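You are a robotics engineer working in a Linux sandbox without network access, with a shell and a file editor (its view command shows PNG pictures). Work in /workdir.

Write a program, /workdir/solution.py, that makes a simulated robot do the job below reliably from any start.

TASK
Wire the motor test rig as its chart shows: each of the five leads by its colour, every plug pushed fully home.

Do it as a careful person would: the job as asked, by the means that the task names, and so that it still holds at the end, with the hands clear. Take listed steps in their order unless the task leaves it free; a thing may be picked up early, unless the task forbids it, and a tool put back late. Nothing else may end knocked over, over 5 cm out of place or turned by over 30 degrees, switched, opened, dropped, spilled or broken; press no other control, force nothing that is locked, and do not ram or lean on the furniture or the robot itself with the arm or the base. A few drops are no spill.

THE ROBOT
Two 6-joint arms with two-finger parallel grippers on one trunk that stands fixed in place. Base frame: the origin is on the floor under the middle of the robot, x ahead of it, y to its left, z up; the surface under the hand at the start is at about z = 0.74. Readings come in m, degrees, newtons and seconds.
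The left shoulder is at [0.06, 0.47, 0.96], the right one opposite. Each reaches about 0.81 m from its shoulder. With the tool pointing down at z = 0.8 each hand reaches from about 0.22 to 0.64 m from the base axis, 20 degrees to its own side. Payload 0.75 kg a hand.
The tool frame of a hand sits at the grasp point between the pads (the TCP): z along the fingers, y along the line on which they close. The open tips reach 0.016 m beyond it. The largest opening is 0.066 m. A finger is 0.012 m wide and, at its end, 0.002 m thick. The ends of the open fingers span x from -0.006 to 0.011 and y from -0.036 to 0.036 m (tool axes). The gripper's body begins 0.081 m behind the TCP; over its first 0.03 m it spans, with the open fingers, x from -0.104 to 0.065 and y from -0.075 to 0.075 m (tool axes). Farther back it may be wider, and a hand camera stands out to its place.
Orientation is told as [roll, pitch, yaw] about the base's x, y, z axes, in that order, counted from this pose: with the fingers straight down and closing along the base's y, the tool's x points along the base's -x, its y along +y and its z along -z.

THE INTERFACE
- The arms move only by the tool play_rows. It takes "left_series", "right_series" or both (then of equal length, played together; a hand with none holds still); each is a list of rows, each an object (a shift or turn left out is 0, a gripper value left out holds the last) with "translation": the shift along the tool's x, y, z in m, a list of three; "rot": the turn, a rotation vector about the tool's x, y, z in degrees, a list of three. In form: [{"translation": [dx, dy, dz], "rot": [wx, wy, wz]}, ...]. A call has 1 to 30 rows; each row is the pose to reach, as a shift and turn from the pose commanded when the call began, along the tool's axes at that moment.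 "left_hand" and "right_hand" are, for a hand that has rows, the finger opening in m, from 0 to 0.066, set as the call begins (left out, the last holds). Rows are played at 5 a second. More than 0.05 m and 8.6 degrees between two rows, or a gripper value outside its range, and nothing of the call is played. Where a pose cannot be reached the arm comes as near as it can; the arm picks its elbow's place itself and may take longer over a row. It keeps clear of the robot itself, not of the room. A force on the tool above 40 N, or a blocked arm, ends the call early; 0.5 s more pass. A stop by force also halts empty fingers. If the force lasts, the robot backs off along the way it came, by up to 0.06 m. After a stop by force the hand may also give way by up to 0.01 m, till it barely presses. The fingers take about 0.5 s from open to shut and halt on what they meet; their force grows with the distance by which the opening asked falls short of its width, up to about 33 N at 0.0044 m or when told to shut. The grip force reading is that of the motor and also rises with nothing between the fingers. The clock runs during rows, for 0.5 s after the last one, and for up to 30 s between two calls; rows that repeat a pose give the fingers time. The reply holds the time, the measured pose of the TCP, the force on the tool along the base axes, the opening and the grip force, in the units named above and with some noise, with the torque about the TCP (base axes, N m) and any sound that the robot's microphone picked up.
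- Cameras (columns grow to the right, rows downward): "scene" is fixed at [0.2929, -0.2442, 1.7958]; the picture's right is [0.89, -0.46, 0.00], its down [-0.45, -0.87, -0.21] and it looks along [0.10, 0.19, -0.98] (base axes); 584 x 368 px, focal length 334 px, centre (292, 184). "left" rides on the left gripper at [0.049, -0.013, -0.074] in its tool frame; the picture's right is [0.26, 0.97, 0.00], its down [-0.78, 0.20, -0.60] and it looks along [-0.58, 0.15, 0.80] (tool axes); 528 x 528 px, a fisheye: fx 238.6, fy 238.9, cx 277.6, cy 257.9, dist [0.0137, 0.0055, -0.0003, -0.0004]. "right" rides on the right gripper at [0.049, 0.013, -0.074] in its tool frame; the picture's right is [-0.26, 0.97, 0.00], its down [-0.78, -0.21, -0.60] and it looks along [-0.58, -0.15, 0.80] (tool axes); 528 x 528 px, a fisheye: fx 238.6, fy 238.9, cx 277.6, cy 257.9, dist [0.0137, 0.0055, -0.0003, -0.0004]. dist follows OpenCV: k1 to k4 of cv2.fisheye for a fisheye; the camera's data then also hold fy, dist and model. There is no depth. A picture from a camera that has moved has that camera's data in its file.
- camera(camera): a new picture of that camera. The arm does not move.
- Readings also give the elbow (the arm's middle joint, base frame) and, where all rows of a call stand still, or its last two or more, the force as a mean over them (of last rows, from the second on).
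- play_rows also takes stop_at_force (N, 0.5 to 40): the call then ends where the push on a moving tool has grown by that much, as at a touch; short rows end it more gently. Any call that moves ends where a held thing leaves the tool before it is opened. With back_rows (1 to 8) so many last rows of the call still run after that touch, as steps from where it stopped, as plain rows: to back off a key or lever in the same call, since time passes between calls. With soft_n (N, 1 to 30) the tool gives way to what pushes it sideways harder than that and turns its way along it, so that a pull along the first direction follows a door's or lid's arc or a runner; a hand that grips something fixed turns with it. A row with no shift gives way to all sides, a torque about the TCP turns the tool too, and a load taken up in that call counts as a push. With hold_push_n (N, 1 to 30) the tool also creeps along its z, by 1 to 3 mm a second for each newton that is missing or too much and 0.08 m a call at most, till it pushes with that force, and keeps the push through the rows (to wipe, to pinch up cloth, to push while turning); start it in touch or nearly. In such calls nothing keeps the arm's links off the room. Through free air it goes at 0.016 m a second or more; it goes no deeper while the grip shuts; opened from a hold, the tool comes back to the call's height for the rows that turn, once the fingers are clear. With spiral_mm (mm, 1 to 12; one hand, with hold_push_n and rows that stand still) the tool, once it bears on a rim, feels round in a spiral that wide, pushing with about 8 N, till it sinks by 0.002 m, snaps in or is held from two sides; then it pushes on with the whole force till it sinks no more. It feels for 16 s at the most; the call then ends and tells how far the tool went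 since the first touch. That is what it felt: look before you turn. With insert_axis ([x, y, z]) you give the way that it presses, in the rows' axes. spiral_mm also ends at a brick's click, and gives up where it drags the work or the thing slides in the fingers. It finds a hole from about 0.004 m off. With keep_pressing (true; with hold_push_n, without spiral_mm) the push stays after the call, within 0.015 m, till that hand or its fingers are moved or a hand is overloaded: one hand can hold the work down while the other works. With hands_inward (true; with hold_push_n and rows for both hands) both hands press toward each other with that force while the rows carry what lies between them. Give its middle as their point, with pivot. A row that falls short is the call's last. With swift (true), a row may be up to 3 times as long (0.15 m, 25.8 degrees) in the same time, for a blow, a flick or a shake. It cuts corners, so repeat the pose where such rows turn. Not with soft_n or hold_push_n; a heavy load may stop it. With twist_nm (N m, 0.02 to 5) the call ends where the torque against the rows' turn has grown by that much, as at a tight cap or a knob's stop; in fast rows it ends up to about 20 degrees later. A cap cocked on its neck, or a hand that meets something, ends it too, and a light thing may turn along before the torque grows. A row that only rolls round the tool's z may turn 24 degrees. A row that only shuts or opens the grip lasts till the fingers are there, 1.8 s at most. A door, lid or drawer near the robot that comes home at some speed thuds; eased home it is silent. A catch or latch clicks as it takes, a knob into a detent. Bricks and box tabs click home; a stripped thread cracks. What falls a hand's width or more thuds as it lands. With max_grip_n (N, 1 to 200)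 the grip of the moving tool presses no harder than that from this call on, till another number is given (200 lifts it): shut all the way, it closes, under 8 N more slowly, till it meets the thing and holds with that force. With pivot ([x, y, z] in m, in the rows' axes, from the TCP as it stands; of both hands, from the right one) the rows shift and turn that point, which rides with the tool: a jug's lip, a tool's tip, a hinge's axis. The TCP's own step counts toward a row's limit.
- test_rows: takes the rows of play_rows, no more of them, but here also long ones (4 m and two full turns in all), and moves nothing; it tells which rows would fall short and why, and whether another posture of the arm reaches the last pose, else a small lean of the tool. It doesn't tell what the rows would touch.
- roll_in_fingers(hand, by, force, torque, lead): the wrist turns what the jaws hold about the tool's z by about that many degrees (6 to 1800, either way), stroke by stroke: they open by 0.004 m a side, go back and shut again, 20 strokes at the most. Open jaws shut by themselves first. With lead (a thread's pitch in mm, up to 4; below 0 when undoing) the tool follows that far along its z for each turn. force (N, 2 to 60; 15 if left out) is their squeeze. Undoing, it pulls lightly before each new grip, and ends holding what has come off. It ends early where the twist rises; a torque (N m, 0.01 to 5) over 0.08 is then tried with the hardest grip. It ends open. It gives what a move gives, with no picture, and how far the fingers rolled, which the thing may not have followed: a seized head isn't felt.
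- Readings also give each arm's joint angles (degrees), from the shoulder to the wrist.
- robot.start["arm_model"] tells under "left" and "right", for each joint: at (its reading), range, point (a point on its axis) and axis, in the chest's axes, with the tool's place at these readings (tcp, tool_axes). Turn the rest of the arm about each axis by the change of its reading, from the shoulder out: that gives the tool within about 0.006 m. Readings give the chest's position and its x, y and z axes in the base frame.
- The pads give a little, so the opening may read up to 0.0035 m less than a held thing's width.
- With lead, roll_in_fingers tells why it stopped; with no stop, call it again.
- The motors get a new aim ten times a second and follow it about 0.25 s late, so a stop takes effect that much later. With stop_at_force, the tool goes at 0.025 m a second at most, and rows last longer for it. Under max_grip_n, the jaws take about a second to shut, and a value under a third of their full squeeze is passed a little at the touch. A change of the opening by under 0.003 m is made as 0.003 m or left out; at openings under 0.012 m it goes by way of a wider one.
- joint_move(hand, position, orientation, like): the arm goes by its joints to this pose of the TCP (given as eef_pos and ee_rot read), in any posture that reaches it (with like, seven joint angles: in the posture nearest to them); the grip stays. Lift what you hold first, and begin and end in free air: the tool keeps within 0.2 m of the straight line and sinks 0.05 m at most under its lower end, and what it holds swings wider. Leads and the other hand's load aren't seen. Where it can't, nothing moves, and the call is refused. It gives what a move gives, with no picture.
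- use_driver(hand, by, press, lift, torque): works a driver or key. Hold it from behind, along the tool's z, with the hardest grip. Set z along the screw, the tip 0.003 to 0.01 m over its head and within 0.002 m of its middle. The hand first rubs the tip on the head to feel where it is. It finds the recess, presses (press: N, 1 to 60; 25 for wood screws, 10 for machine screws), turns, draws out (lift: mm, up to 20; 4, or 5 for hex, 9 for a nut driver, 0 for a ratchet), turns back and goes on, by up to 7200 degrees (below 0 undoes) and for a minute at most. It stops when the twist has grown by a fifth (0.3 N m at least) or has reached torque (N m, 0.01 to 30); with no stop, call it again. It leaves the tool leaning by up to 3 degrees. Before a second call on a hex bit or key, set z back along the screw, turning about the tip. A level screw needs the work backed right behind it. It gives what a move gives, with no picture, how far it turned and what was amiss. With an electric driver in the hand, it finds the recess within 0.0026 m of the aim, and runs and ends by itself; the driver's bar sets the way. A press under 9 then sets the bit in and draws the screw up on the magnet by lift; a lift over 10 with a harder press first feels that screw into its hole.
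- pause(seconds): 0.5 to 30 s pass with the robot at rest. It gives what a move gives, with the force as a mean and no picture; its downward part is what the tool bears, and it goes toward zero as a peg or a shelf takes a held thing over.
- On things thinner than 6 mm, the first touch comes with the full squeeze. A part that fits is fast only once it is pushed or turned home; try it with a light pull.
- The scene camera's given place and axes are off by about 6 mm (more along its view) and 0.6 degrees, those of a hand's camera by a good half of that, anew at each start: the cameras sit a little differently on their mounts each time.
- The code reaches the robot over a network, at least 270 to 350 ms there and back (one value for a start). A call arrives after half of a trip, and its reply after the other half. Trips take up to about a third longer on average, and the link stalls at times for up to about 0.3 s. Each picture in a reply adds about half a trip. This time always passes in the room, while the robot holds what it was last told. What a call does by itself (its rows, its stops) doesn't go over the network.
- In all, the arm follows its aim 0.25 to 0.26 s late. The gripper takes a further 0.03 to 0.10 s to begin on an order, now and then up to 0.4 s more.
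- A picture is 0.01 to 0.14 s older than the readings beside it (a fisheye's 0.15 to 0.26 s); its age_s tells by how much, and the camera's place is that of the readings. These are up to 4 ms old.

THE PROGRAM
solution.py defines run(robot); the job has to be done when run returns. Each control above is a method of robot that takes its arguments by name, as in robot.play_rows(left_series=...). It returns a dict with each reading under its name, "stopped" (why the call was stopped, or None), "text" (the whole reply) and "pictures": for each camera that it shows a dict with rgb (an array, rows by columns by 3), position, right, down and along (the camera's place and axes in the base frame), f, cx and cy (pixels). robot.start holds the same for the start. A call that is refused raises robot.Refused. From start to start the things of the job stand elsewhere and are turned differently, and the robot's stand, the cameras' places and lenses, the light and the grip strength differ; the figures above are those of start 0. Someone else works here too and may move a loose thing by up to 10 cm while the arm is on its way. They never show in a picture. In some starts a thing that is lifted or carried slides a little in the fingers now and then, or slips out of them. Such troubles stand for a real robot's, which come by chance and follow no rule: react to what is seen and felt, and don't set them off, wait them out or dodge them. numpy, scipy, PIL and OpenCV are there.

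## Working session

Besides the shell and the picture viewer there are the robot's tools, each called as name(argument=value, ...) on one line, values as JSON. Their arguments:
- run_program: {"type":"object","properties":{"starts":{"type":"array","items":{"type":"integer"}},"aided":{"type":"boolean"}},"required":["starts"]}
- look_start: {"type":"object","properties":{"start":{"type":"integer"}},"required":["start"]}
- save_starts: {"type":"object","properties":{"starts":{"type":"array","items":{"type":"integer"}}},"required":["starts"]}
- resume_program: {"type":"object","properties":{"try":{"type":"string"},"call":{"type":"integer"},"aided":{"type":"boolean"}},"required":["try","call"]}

Start 0 reads:
clock: 0.0
left_eef_pos: [0.2736, 0.0935, 1.0766]
left_ee_rot: [0.8, 0.4, -0.1]
left_contact_force: [-0.5, 0.7, 0.4]
left_wrist_torque: [-0.03, 0.02, 0.01]
left_opening: 0.066
left_finger_force: 0.1
left_joint angles: [60.4, 15.9, 0.0, 65.7, 0.0, 99.4, 60.2]
left_elbow: [0.1291, 0.3489, 1.2322]
right_eef_pos: [0.3082, -0.1731, 1.1055]
right_ee_rot: [-0.7, 0.5, 0.3]
right_contact_force: [0.9, -0.2, 0.4]
right_wrist_torque: [-0.01, 0.01, -0.05]
right_opening: 0.066
right_finger_force: 0.1
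right_joint angles: [50.1, 6.9, 0.0, 72.7, 0.0, 101.4, 49.9]
right_elbow: [0.121, -0.397, 1.251]
chest position: [-0.0, -0.0001, 0.9599]
chest axes: [[1.0, 0.0004, 0.0], [-0.0004, 1.0, 0.0], [0.0, 0.0, 1.0]]
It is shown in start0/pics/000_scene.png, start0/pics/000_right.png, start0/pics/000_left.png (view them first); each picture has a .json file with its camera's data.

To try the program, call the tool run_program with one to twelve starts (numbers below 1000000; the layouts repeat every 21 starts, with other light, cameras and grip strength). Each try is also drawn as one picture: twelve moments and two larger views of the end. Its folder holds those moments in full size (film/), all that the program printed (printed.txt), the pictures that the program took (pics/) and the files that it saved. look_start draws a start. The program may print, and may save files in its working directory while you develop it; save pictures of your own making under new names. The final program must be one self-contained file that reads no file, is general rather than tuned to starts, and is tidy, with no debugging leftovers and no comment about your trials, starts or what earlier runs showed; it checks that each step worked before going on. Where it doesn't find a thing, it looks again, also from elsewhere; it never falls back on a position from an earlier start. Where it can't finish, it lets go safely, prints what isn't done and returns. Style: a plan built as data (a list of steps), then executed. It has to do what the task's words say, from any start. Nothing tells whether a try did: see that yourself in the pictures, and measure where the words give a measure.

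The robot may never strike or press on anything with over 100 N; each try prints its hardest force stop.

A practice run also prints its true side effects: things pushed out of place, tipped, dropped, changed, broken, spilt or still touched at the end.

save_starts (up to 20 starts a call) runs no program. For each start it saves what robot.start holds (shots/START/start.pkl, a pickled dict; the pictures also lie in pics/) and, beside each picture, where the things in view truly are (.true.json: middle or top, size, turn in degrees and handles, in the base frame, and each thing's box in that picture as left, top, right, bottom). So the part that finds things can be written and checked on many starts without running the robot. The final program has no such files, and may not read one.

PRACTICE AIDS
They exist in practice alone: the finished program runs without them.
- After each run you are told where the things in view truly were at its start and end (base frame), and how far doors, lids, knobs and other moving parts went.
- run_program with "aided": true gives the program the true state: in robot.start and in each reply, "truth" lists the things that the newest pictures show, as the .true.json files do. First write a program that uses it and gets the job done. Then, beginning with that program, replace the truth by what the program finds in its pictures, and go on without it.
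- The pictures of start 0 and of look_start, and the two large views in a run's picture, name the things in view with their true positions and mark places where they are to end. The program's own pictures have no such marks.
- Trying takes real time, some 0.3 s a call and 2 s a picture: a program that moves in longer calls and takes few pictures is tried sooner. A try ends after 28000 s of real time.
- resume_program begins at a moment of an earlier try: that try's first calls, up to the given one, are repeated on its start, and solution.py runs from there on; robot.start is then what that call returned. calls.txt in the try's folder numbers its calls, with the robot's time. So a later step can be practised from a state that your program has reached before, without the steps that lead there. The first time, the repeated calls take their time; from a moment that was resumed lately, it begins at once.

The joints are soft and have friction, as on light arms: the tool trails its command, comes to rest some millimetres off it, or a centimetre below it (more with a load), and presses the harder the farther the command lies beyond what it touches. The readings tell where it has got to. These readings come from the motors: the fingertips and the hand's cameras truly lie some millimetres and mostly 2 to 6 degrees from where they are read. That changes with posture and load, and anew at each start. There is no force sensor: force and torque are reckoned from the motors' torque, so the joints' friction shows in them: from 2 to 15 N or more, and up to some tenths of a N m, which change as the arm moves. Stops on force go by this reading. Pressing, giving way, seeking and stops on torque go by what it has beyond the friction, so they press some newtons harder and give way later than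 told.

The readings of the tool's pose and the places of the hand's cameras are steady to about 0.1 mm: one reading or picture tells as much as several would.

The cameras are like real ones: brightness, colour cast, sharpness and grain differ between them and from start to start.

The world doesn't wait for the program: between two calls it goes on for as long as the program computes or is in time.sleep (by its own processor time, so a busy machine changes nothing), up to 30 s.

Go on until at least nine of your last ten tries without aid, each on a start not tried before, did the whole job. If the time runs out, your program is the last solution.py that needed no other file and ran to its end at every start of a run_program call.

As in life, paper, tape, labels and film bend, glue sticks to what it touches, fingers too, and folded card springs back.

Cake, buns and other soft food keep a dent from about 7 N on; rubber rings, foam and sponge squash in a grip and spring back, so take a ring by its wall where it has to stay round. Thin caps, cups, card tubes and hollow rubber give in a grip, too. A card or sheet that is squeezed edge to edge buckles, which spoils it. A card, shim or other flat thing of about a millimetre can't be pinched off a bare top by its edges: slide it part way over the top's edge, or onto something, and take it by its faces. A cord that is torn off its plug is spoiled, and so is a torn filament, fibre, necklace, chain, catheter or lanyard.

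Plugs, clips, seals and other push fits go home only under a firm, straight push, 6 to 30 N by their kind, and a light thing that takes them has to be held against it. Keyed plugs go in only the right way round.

```bash
cd /workdir; ls -laR . | head -50; cat start0/pics/*.json; nproc; free -g; python3 -V
```

```text
.:
total 16
drwxr-xr-x  4 agent agent 4096 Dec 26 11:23 .
drwxr-xr-x 22 root  root  4096 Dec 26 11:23 ..
drwxr-xr-x  2 agent agent 4096 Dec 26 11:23 pics
drwxr-xr-x  3 agent agent 4096 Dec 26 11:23 start0

./pics:
total 8
drwxr-xr-x 2 agent agent 4096 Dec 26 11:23 .
drwxr-xr-x 4 agent agent 4096 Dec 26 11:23 ..

./start0:
total 12
drwxr-xr-x 3 agent agent 4096 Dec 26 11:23 .
drwxr-xr-x 4 agent agent 4096 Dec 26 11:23 ..
drwxr-xr-x 2 agent agent 4096 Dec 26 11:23 pics

./start0/pics:
total 1040
drwxr-xr-x 2 agent agent   4096 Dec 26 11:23 .
drwxr-xr-x 3 agent agent   4096 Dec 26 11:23 ..
-rw-r--r-- 1 agent agent    274 Jan  1  1970 000_left.json
-rw-r--r-- 1 agent agent 354682 Jan  1  1970 000_left.png
-rw-r--r-- 1 agent agent    277 Jan  1  1970 000_right.json
-rw-r--r-- 1 agent agent 336641 Jan  1  1970 000_right.png
-rw-r--r-- 1 agent agent    198 Jan  1  1970 000_scene.json
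-rw-r--r-- 1 agent agent 347216 Jan  1  1970 000_scene.png
{"position": [0.2259, 0.0797, 1.1518], "right": [-0.2532, 0.9673, 0.0149], "down": [0.7801, 0.195, 0.5945], "along": [0.5721, 0.1622, -0.8039], "f": 238.6, "cx": 277.6, "cy": 257.9, "fy": 238.9, "dist": [0.0137, 0.0055, -0.0003, -0.0004], "model": "fisheye", "age_s": 0.175}{"position": [0.2591, -0.1591, 1.1794], "right": [0.2516, 0.9677, -0.014], "down": [0.7817, -0.1947, 0.5925], "along": [0.5706, -0.1601, -0.8054], "f": 238.6, "cx": 277.6, "cy": 257.9, "fy": 238.9, "dist": [0.0137, 0.0055, -0.0003, -0.0004], "model": "fisheye", "age_s": 0.212}{"position": [0.2929, -0.2442, 1.7958], "right": [0.8869, -0.4619, 0.0], "down": [-0.4512, -0.8665, -0.2134], "along": [0.0986, 0.1893, -0.977], "f": 333.9, "cx": 292.0, "cy": 184.0, "age_s": 0.107}2
               total        used        free      shared  buff/cache   available
Mem:               3           0           3           0           0           3
Swap:              0           0           0
Python 3.13.15
```

View /workdir/start0/pics/000_scene.png

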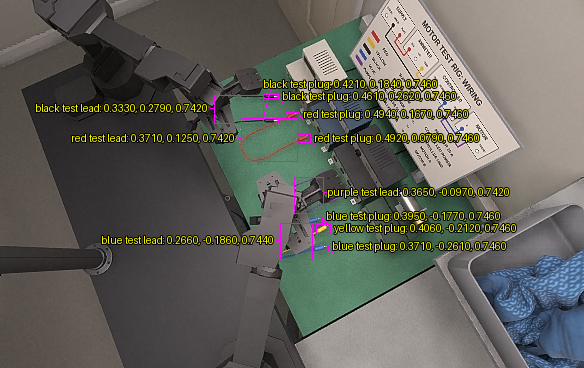

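View /workdir/start0/pics/000_right.png

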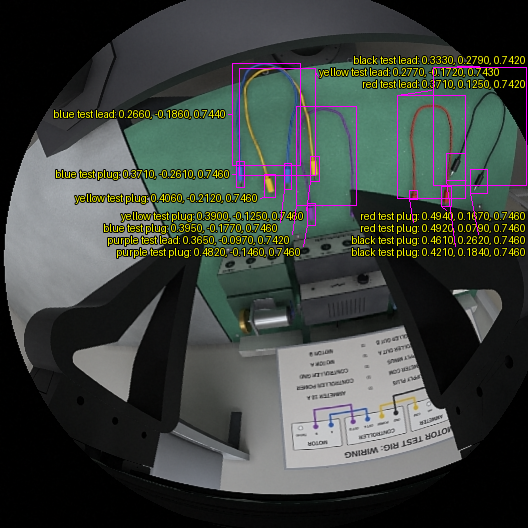

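View /workdir/start0/pics/000_left.png

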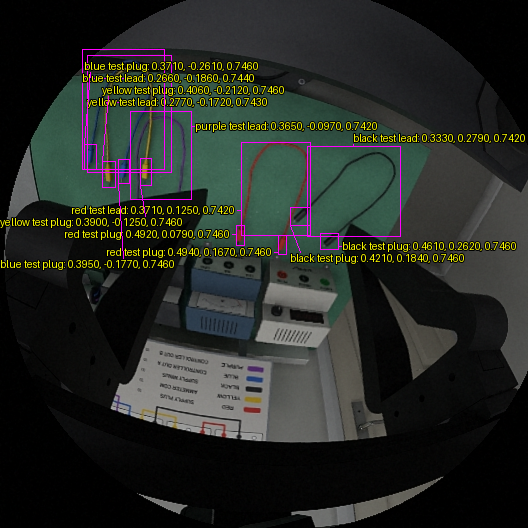

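save_starts(starts=[0,1,2,3,4,5,6,7,8,9,10,11,12,13,14,15,16,17,18,19])

```text
shots/0: start.pkl, pics/000_scene.true.json, pics/000_right.true.json, pics/000_left.true.json
shots/1: start.pkl, pics/000_scene.true.json, pics/000_right.true.json, pics/000_left.true.json
shots/2: start.pkl, pics/000_scene.true.json, pics/000_right.true.json, pics/000_left.true.json
shots/3: start.pkl, pics/000_scene.true.json, pics/000_right.true.json, pics/000_left.true.json
shots/4: start.pkl, pics/000_scene.true.json, pics/000_right.true.json, pics/000_left.true.json
shots/5: start.pkl, pics/000_scene.true.json, pics/000_right.true.json, pics/000_left.true.json
shots/6: start.pkl, pics/000_scene.true.json, pics/000_right.true.json, pics/000_left.true.json
shots/7: start.pkl, pics/000_scene.true.json, pics/000_right.true.json, pics/000_left.true.json
shots/8: start.pkl, pics/000_scene.true.json, pics/000_right.true.json, pics/000_left.true.json
shots/9: start.pkl, pics/000_scene.true.json, pics/000_right.true.json, pics/000_left.true.json
shots/10: start.pkl, pics/000_scene.true.json, pics/000_right.true.json, pics/000_left.true.json
shots/11: start.pkl, pics/000_scene.true.json, pics/000_right.true.json, pics/000_left.true.json
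shots/12: start.pkl, pics/000_scene.true.json, pics/000_right.true.json, pics/000_left.true.json
shots/13: start.pkl, pics/000_scene.true.json, pics/000_right.true.json, pics/000_left.true.json
shots/14: start.pkl, pics/000_scene.true.json, pics/000_right.true.json, pics/000_left.true.json
shots/15: start.pkl, pics/000_scene.true.json, pics/000_right.true.json, pics/000_left.true.json
shots/16: start.pkl, pics/000_scene.true.json, pics/000_right.true.json, pics/000_left.true.json
shots/17: start.pkl, pics/000_scene.true.json, pics/000_right.true.json, pics/000_left.true.json
shots/18: start.pkl, pics/000_scene.true.json, pics/000_right.true.json, pics/000_left.true.json
shots/19: start.pkl, pics/000_scene.true.json, pics/000_right.true.json, pics/000_left.true.json
```

```bash
cd /workdir; ls -la shots/0 shots/0/pics; for f in shots/0/pics/*.true.json; do echo $f; cat $f; echo; done; python3 -c "
import pickle,pprint
s=pickle.load(open('shots/0/start.pkl','rb'))
for k,v in s.items():
    if k=='pictures':
        for c,p in v.items(): print(c,{a:(b if a!='rgb' else b.shape) for a,b in p.items()})
    else: print(k); pprint.pprint(v,width=200)
"; pip list 2>/dev/null
```

```text
shots/0:
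total 2280
drwxr-xr-x  3 agent agent    4096 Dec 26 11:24 .
drwxr-xr-x 22 agent agent    4096 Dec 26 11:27 ..
drwxr-xr-x  2 agent agent    4096 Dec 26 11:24 pics
-rw-r--r--  1 agent agent 2322295 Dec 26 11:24 start.pkl

shots/0/pics:
total 1036
drwxr-xr-x 2 agent agent   4096 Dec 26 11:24 .
drwxr-xr-x 3 agent agent   4096 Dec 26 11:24 ..
-rw-r--r-- 1 agent agent    274 Jan  1  1970 000_left.json
-rw-r--r-- 1 agent agent 354574 Jan  1  1970 000_left.png
-rw-r--r-- 1 agent agent   2639 Jan  1  1970 000_left.true.json
-rw-r--r-- 1 agent agent    277 Jan  1  1970 000_right.json
-rw-r--r-- 1 agent agent 331107 Jan  1  1970 000_right.png
-rw-r--r-- 1 agent agent   2670 Jan  1  1970 000_right.true.json
-rw-r--r-- 1 agent agent    198 Jan  1  1970 000_scene.json
-rw-r--r-- 1 agent agent 339654 Jan  1  1970 000_scene.png
-rw-r--r-- 1 agent agent   2584 Jan  1  1970 000_scene.true.json
shots/0/pics/000_left.true.json
{"time_s": 0.0, "things": [{"name": "red test lead", "centre": [0.371, 0.125, 0.742], "corners": [[0.304, 0.16, 0.742], [0.303, 0.093, 0.742], [0.469, 0.079, 0.746], [0.471, 0.167, 0.746]], "top_z": 0.746, "box": [241, 142, 310, 235]}, {"name": "red test plug", "centre": [0.494, 0.167, 0.746], "size": [0.012, 0.012, 0.05], "yaw": 89.0, "tilt": 90, "foot_top_z": [0.74, 0.752], "box": [278, 235, 286, 254]}, {"name": "red test plug", "centre": [0.492, 0.079, 0.746], "size": [0.012, 0.012, 0.05], "yaw": 89.0, "tilt": 90, "foot_top_z": [0.74, 0.752], "box": [236, 225, 244, 245]}, {"name": "yellow test lead", "centre": [0.277, -0.172, 0.743], "corners": [[0.2, -0.146, 0.742], [0.213, -0.206, 0.742], [0.383, -0.213, 0.746], [0.367, -0.124, 0.746]], "top_z": 0.746, "box": [87, 55, 171, 172]}, {"name": "yellow test plug", "centre": [0.39, -0.125, 0.746], "size": [0.012, 0.012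, 0.05], "yaw": 87.0, "tilt": 90, "foot_top_z": [0.74, 0.752], "box": [140, 158, 151, 185]}, {"name": "yellow test plug", "centre": [0.406, -0.212, 0.746], "size": [0.012, 0.012, 0.05], "yaw": 92.0, "tilt": 90, "foot_top_z": [0.74, 0.752], "box": [102, 161, 115, 187]}, {"name": "black test lead", "centre": [0.333, 0.279, 0.742], "corners": [[0.258, 0.285, 0.742], [0.401, 0.195, 0.746], [0.441, 0.273, 0.746], [0.279, 0.335, 0.742]], "top_z": 0.746, "box": [307, 146, 400, 236]}, {"name": "black test plug", "centre": [0.461, 0.262, 0.746], "size": [0.012, 0.012, 0.05], "yaw": 63.0, "tilt": 90, "foot_top_z": [0.74, 0.752], "box": [320, 233, 338, 249]}, {"name": "black test plug", "centre": [0.421, 0.184, 0.746], "size": [0.012, 0.012, 0.05], "yaw": 63.0, "tilt": 90, "foot_top_z": [0.74, 0.752], "box": [290, 207, 310, 225]}, {"name": "blue test lead", "centre": [0.266, -0.186, 0.744], "corners": [[0.188, -0.195, 0.743], [0.349, -0.255, 0.746], [0.373, -0.171, 0.746], [0.216, -0.136, 0.747]], "top_z": 0.747, "box": [82, 49, 164, 169]}, {"name": "blue test plug", "centre": [0.395, -0.177, 0.746], "size": [0.012, 0.012, 0.05], "yaw": 77.0, "tilt": 90, "foot_top_z": [0.74, 0.752], "box": [118, 159, 129, 183]}, {"name": "blue test plug", "centre": [0.371, -0.261, 0.746], "size": [0.012, 0.012, 0.05], "yaw": 77.0, "tilt": 90, "foot_top_z": [0.74, 0.752], "box": [84, 144, 96, 169]}, {"name": "purple test lead", "centre": [0.365, -0.097, 0.742], "corners": [[0.291, -0.123, 0.742], [0.459, -0.145, 0.746], [0.469, -0.058, 0.746], [0.297, -0.063, 0.742]], "top_z": 0.746, "box": [130, 111, 191, 199]}, {"name": "purple test plug", "centre": [0.482, -0.146, 0.746], "size": [0.012, 0.012, 0.05], "yaw": 86.0, "tilt": 90, "foot_top_z": [0.74, 0.752]}]}
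shots/0/pics/000_right.true.json
{"time_s": 0.0, "things": [{"name": "red test lead", "centre": [0.371, 0.125, 0.742], "corners": [[0.304, 0.16, 0.742], [0.303, 0.093, 0.742], [0.469, 0.079, 0.746], [0.471, 0.167, 0.746]], "top_z": 0.746, "box": [397, 95, 465, 198]}, {"name": "red test plug", "centre": [0.494, 0.167, 0.746], "size": [0.012, 0.012, 0.05], "yaw": 89.0, "tilt": 90, "foot_top_z": [0.74, 0.752], "box": [441, 186, 451, 206]}, {"name": "red test plug", "centre": [0.492, 0.079, 0.746], "size": [0.012, 0.012, 0.05], "yaw": 89.0, "tilt": 90, "foot_top_z": [0.74, 0.752], "box": [409, 190, 417, 199]}, {"name": "yellow test lead", "centre": [0.277, -0.172, 0.743], "corners": [[0.2, -0.146, 0.742], [0.213, -0.206, 0.742], [0.383, -0.213, 0.746], [0.367, -0.124, 0.746]], "top_z": 0.746, "box": [239, 68, 315, 175]}, {"name": "yellow test plug", "centre": [0.39, -0.125, 0.746], "size": [0.012, 0.012, 0.05], "yaw": 87.0, "tilt": 90, "foot_top_z": [0.74, 0.752], "box": [310, 156, 319, 181]}, {"name": "yellow test plug", "centre": [0.406, -0.212, 0.746], "size": [0.012, 0.012, 0.05], "yaw": 92.0, "tilt": 90, "foot_top_z": [0.74, 0.752], "box": [264, 174, 275, 197]}, {"name": "black test lead", "centre": [0.333, 0.279, 0.742], "corners": [[0.258, 0.285, 0.742], [0.401, 0.195, 0.746], [0.441, 0.273, 0.746], [0.279, 0.335, 0.742]], "top_z": 0.746, "box": [433, 67, 526, 185]}, {"name": "black test plug", "centre": [0.461, 0.262, 0.746], "size": [0.012, 0.012, 0.05], "yaw": 63.0, "tilt": 90, "foot_top_z": [0.74, 0.752], "box": [470, 169, 487, 193]}, {"name": "black test plug", "centre": [0.421, 0.184, 0.746], "size": [0.012, 0.012, 0.05], "yaw": 63.0, "tilt": 90, "foot_top_z": [0.74, 0.752], "box": [446, 153, 465, 180]}, {"name": "blue test lead", "centre": [0.266, -0.186, 0.744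], "corners": [[0.188, -0.195, 0.743], [0.349, -0.255, 0.746], [0.373, -0.171, 0.746], [0.216, -0.136, 0.747]], "top_z": 0.747, "box": [232, 63, 300, 165]}, {"name": "blue test plug", "centre": [0.395, -0.177, 0.746], "size": [0.012, 0.012, 0.05], "yaw": 77.0, "tilt": 90, "foot_top_z": [0.74, 0.752], "box": [284, 163, 291, 189]}, {"name": "blue test plug", "centre": [0.371, -0.261, 0.746], "size": [0.012, 0.012, 0.05], "yaw": 77.0, "tilt": 90, "foot_top_z": [0.74, 0.752], "box": [236, 161, 244, 187]}, {"name": "purple test lead", "centre": [0.365, -0.097, 0.742], "corners": [[0.291, -0.123, 0.742], [0.459, -0.145, 0.746], [0.469, -0.058, 0.746], [0.297, -0.063, 0.742]], "top_z": 0.746, "box": [296, 106, 356, 205]}, {"name": "purple test plug", "centre": [0.482, -0.146, 0.746], "size": [0.012, 0.012, 0.05], "yaw": 86.0, "tilt": 90, "foot_top_z": [0.74, 0.752], "box": [307, 203, 315, 225]}]}
shots/0/pics/000_scene.true.json
{"time_s": 0.0, "things": [{"name": "red test lead", "centre": [0.371, 0.125, 0.742], "corners": [[0.304, 0.16, 0.742], [0.303, 0.093, 0.742], [0.469, 0.079, 0.746], [0.471, 0.167, 0.746]], "top_z": 0.746, "box": [241, 118, 297, 161]}, {"name": "red test plug", "centre": [0.494, 0.167, 0.746], "size": [0.012, 0.012, 0.05], "yaw": 89.0, "tilt": 90, "foot_top_z": [0.74, 0.752], "box": [285, 112, 299, 119]}, {"name": "red test plug", "centre": [0.492, 0.079, 0.746], "size": [0.012, 0.012, 0.05], "yaw": 89.0, "tilt": 90, "foot_top_z": [0.74, 0.752], "box": [297, 134, 310, 142]}, {"name": "yellow test lead", "centre": [0.277, -0.172, 0.743], "corners": [[0.2, -0.146, 0.742], [0.213, -0.206, 0.742], [0.383, -0.213, 0.746], [0.367, -0.124, 0.746]], "top_z": 0.746}, {"name": "yellow test plug", "centre": [0.39, -0.125, 0.746], "size": [0.012, 0.012, 0.05], "yaw":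 87.0, "tilt": 90, "foot_top_z": [0.74, 0.752]}, {"name": "yellow test plug", "centre": [0.406, -0.212, 0.746], "size": [0.012, 0.012, 0.05], "yaw": 92.0, "tilt": 90, "foot_top_z": [0.74, 0.752], "box": [316, 224, 330, 233]}, {"name": "black test lead", "centre": [0.333, 0.279, 0.742], "corners": [[0.258, 0.285, 0.742], [0.401, 0.195, 0.746], [0.441, 0.273, 0.746], [0.279, 0.335, 0.742]], "top_z": 0.746, "box": [214, 95, 263, 123]}, {"name": "black test plug", "centre": [0.461, 0.262, 0.746], "size": [0.012, 0.012, 0.05], "yaw": 63.0, "tilt": 90, "foot_top_z": [0.74, 0.752], "box": [263, 94, 278, 98]}, {"name": "black test plug", "centre": [0.421, 0.184, 0.746], "size": [0.012, 0.012, 0.05], "yaw": 63.0, "tilt": 90, "foot_top_z": [0.74, 0.752], "box": [263, 118, 278, 123]}, {"name": "blue test lead", "centre": [0.266, -0.186, 0.744], "corners": [[0.188, -0.195, 0.743], [0.349, -0.255, 0.746], [0.373, -0.171, 0.746], [0.216, -0.136, 0.747]], "top_z": 0.747, "box": [280, 223, 312, 259]}, {"name": "blue test plug", "centre": [0.395, -0.177, 0.746], "size": [0.012, 0.012, 0.05], "yaw": 77.0, "tilt": 90, "foot_top_z": [0.74, 0.752], "box": [309, 217, 322, 223]}, {"name": "blue test plug", "centre": [0.371, -0.261, 0.746], "size": [0.012, 0.012, 0.05], "yaw": 77.0, "tilt": 90, "foot_top_z": [0.74, 0.752], "box": [312, 245, 328, 251]}, {"name": "purple test lead", "centre": [0.365, -0.097, 0.742], "corners": [[0.291, -0.123, 0.742], [0.459, -0.145, 0.746], [0.469, -0.058, 0.746], [0.297, -0.063, 0.742]], "top_z": 0.746, "box": [294, 177, 323, 213]}, {"name": "purple test plug", "centre": [0.482, -0.146, 0.746], "size": [0.012, 0.012, 0.05], "yaw": 86.0, "tilt": 90, "foot_top_z": [0.74, 0.752]}]}
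stopped
None
text
('clock: 0.0\n'
 'left_eef_pos: [0.2736, 0.0935, 1.0766]\n'
 'left_ee_rot: [0.8, 0.4, -0.1]\n'
 'left_contact_force: [-0.5, 0.7, 0.4]\n'
 'left_wrist_torque: [-0.03, 0.02, 0.01]\n'
 'left_opening: 0.066\n'
 'left_finger_force: 0.1\n'
 'left_joint angles: [60.4, 15.9, 0.0, 65.7, 0.0, 99.4, 60.2]\n'
 'left_elbow: [0.1291, 0.3489, 1.2322]\n'
 'right_eef_pos: [0.3082, -0.1731, 1.1055]\n'
 'right_ee_rot: [-0.7, 0.5, 0.3]\n'
 'right_contact_force: [0.9, -0.2, 0.4]\n'
 'right_wrist_torque: [-0.01, 0.01, -0.05]\n'
 'right_opening: 0.066\n'
 'right_finger_force: 0.1\n'
 'right_joint angles: [50.1, 6.9, 0.0, 72.7, 0.0, 101.4, 49.9]\n'
 'right_elbow: [0.121, -0.397, 1.251]\n'
 'chest position: [-0.0, -0.0001, 0.9599]\n'
 'chest axes: [[1.0, 0.0004, 0.0], [-0.0004, 1.0, 0.0], [0.0, 0.0, 1.0]]')
clock
0.0
left_eef_pos
[0.2736, 0.0935, 1.0766]
left_ee_rot
[0.8, 0.4, -0.1]
left_contact_force
[-0.5, 0.7, 0.4]
left_wrist_torque
[-0.03, 0.02, 0.01]
left_opening
0.066
left_finger_force
0.1
left_joint angles
[60.4, 15.9, 0.0, 65.7, 0.0, 99.4, 60.2]
left_elbow
[0.1291, 0.3489, 1.2322]
right_eef_pos
[0.3082, -0.1731, 1.1055]
right_ee_rot
[-0.7, 0.5, 0.3]
right_contact_force
[0.9, -0.2, 0.4]
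right_wrist_torque
[-0.01, 0.01, -0.05]
right_opening
0.066
right_finger_force
0.1
right_joint angles
[50.1, 6.9, 0.0, 72.7, 0.0, 101.4, 49.9]
right_elbow
[0.121, -0.397, 1.251]
chest position
[-0.0, -0.0001, 0.9599]
chest axes
[[1.0, 0.0004, 0.0], [-0.0004, 1.0, 0.0], [0.0, 0.0, 1.0]]
scene {'position': array([ 0.2929, -0.2442,  1.7958]), 'right': array([ 0.8869, -0.4619,  0.    ]), 'down': array([-0.4512, -0.8665, -0.2134]), 'along': array([ 0.0986,  0.1893, -0.977 ]), 'f': 333.9, 'cx': 292.0, 'cy': 184.0, 'age_s': 0.107, 'rgb': (368, 584, 3)}
right {'position': array([ 0.2591, -0.1591,  1.1794]), 'right': array([ 0.2516,  0.9677, -0.014 ]), 'down': array([ 0.7817, -0.1947,  0.5925]), 'along': array([ 0.5706, -0.1601, -0.8054]), 'f': 238.6, 'cx': 277.6, 'cy': 257.9, 'fy': 238.9, 'dist': array([ 0.0137,  0.0055, -0.0003, -0.0004]), 'model': 'fisheye', 'age_s': 0.212, 'rgb': (528, 528, 3)}
left {'position': array([0.2259, 0.0797, 1.1518]), 'right': array([-0.2532,  0.9673,  0.0149]), 'down': array([0.7801, 0.195 , 0.5945]), 'along': array([ 0.5721,  0.1622, -0.8039]), 'f': 238.6, 'cx': 277.6, 'cy': 257.9, 'fy': 238.9, 'dist': array([ 0.0137,  0.0055, -0.0003, -0.0004]), 'model': 'fisheye', 'age_s': 0.175, 'rgb': (528, 528, 3)}
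arm_model
{'left': {'at': [60.44, 15.88, 0.0, 65.66, -0.02, 99.37, 60.23],
          'axis': [[0.0, 0.0, -1.0], [0.8698, 0.4933, 0.0], [0.0, 0.0, 0.0], [0.8698, 0.4933, 0.0], [-0.488, 0.8604, -0.1471], [0.8698, 0.4934, 0.0003], [0.0076, -0.0139, 0.9999]],
          'point': [[0.06, 0.47, -0.0481], [0.06, 0.47, 0.0], [0.06, 0.47, 0.0], [0.1287, 0.3488, 0.2723], [0.2263, 0.1767, 0.3017], [0.2751, 0.0907, 0.3164], [0.2743, 0.0921, 0.2117]],
          'range': [[-175.0, 175.0], [-104.0, 70.0], [0.0, 0.0], [2.0, 178.0], [-175.0, 175.0], [-105.0, 126.0], [-175.0, 175.0]],
          'slides': [False, False, False, False, False, False, False],
          'tcp': [0.2737, 0.0934, 0.1167],
          'tool_axes': [[-1.0, 0.0028, 0.0068], [0.0029, 0.9999, 0.0139], [-0.0068, 0.0139, -0.9999]]},
 'right': {'at': [50.13, 6.86, 0.0, 72.66, -0.02, 101.37, 49.85],
           'axis': [[0.0, 0.0, 1.0], [-0.7675, 0.641, 0.0], [0.0, 0.0, 0.0], [-0.7675, 0.641, 0.0], [0.6303, 0.7547, 0.182], [-0.7675, 0.6411, -0.0003], [-0.0097, -0.0121, -0.9999]],
           'point': [[0.06, -0.47, -0.048], [0.06, -0.47, 0.0], [0.06, -0.47, 0.0], [0.1209, -0.3971, 0.2907], [0.2469, -0.2462, 0.3271], [0.31, -0.1707, 0.3453], [0.3089, -0.172, 0.2406]],
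           'range': [[-175.0, 175.0], [-104.0, 70.0], [0.0, 0.0], [2.0, 178.0], [-175.0, 175.0], [-105.0, 126.0], [-175.0, 175.0]],
           'slides': [False, False, False, False, False, False, False],
           'tcp': [0.3081, -0.1731, 0.1456],
           'tool_axes': [[-1.0, -0.004, 0.009], [-0.0041, 0.9999, -0.012], [-0.0089, -0.0121, -0.9999]]}}
```

```bash
cd /workdir; mkdir -p v; python3 -c "
import cv2,numpy as np
for c in ['scene','left','right']:
    im=cv2.imread(f'shots/0/pics/000_{c}.png')
    cv2.imwrite(f'v/s0_{c}.png',cv2.resize(im,None,fx=3 if c=='scene' else 2.5,fy=3 if c=='scene' else 2.5,interpolation=cv2.INTER_CUBIC))
ims=[cv2.imread(f'shots/{i}/pics/000_scene.png') for i in range(20)]
cv2.imwrite('v/scenes_a.png',np.vstack([np.hstack(ims[r*3:r*3+3]) for r in range(3)]))
cv2.imwrite('v/scenes_b.png',np.vstack([np.hstack(ims[9+r*3:9+r*3+3]) for r in range(3)]))
"; python3 -c "import numpy,scipy,cv2,PIL;print(numpy.__version__,scipy.__version__,cv2.__version__,PIL.__version__)"; python3 -c "import sklearn" ; python3 -c "import torch"; python3 -c "import matplotlib"; which gcc g++ cc
```

```text
2.3.5 1.16.1 4.12.0 12.3.0Traceback (most recent call last):
  File "<string>", line 1, in <module>
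    import sklearn
ModuleNotFoundError: No module named 'sklearn'
Traceback (most recent call last):
  File "<string>", line 1, in <module>
    import torch
ModuleNotFoundError: No module named 'torch'
Traceback (most recent call last):
  File "<string>", line 1, in <module>
    import matplotlib
ModuleNotFoundError: No module named 'matplotlib'
which: no gcc in (/usr/local/sbin:/usr/local/bin:/usr/sbin:/usr/bin:/sbin:/bin)
which: no g++ in (/usr/local/sbin:/usr/local/bin:/usr/sbin:/usr/bin:/sbin:/bin)
which: no cc in (/usr/local/sbin:/usr/local/bin:/usr/sbin:/usr/bin:/sbin:/bin)
```

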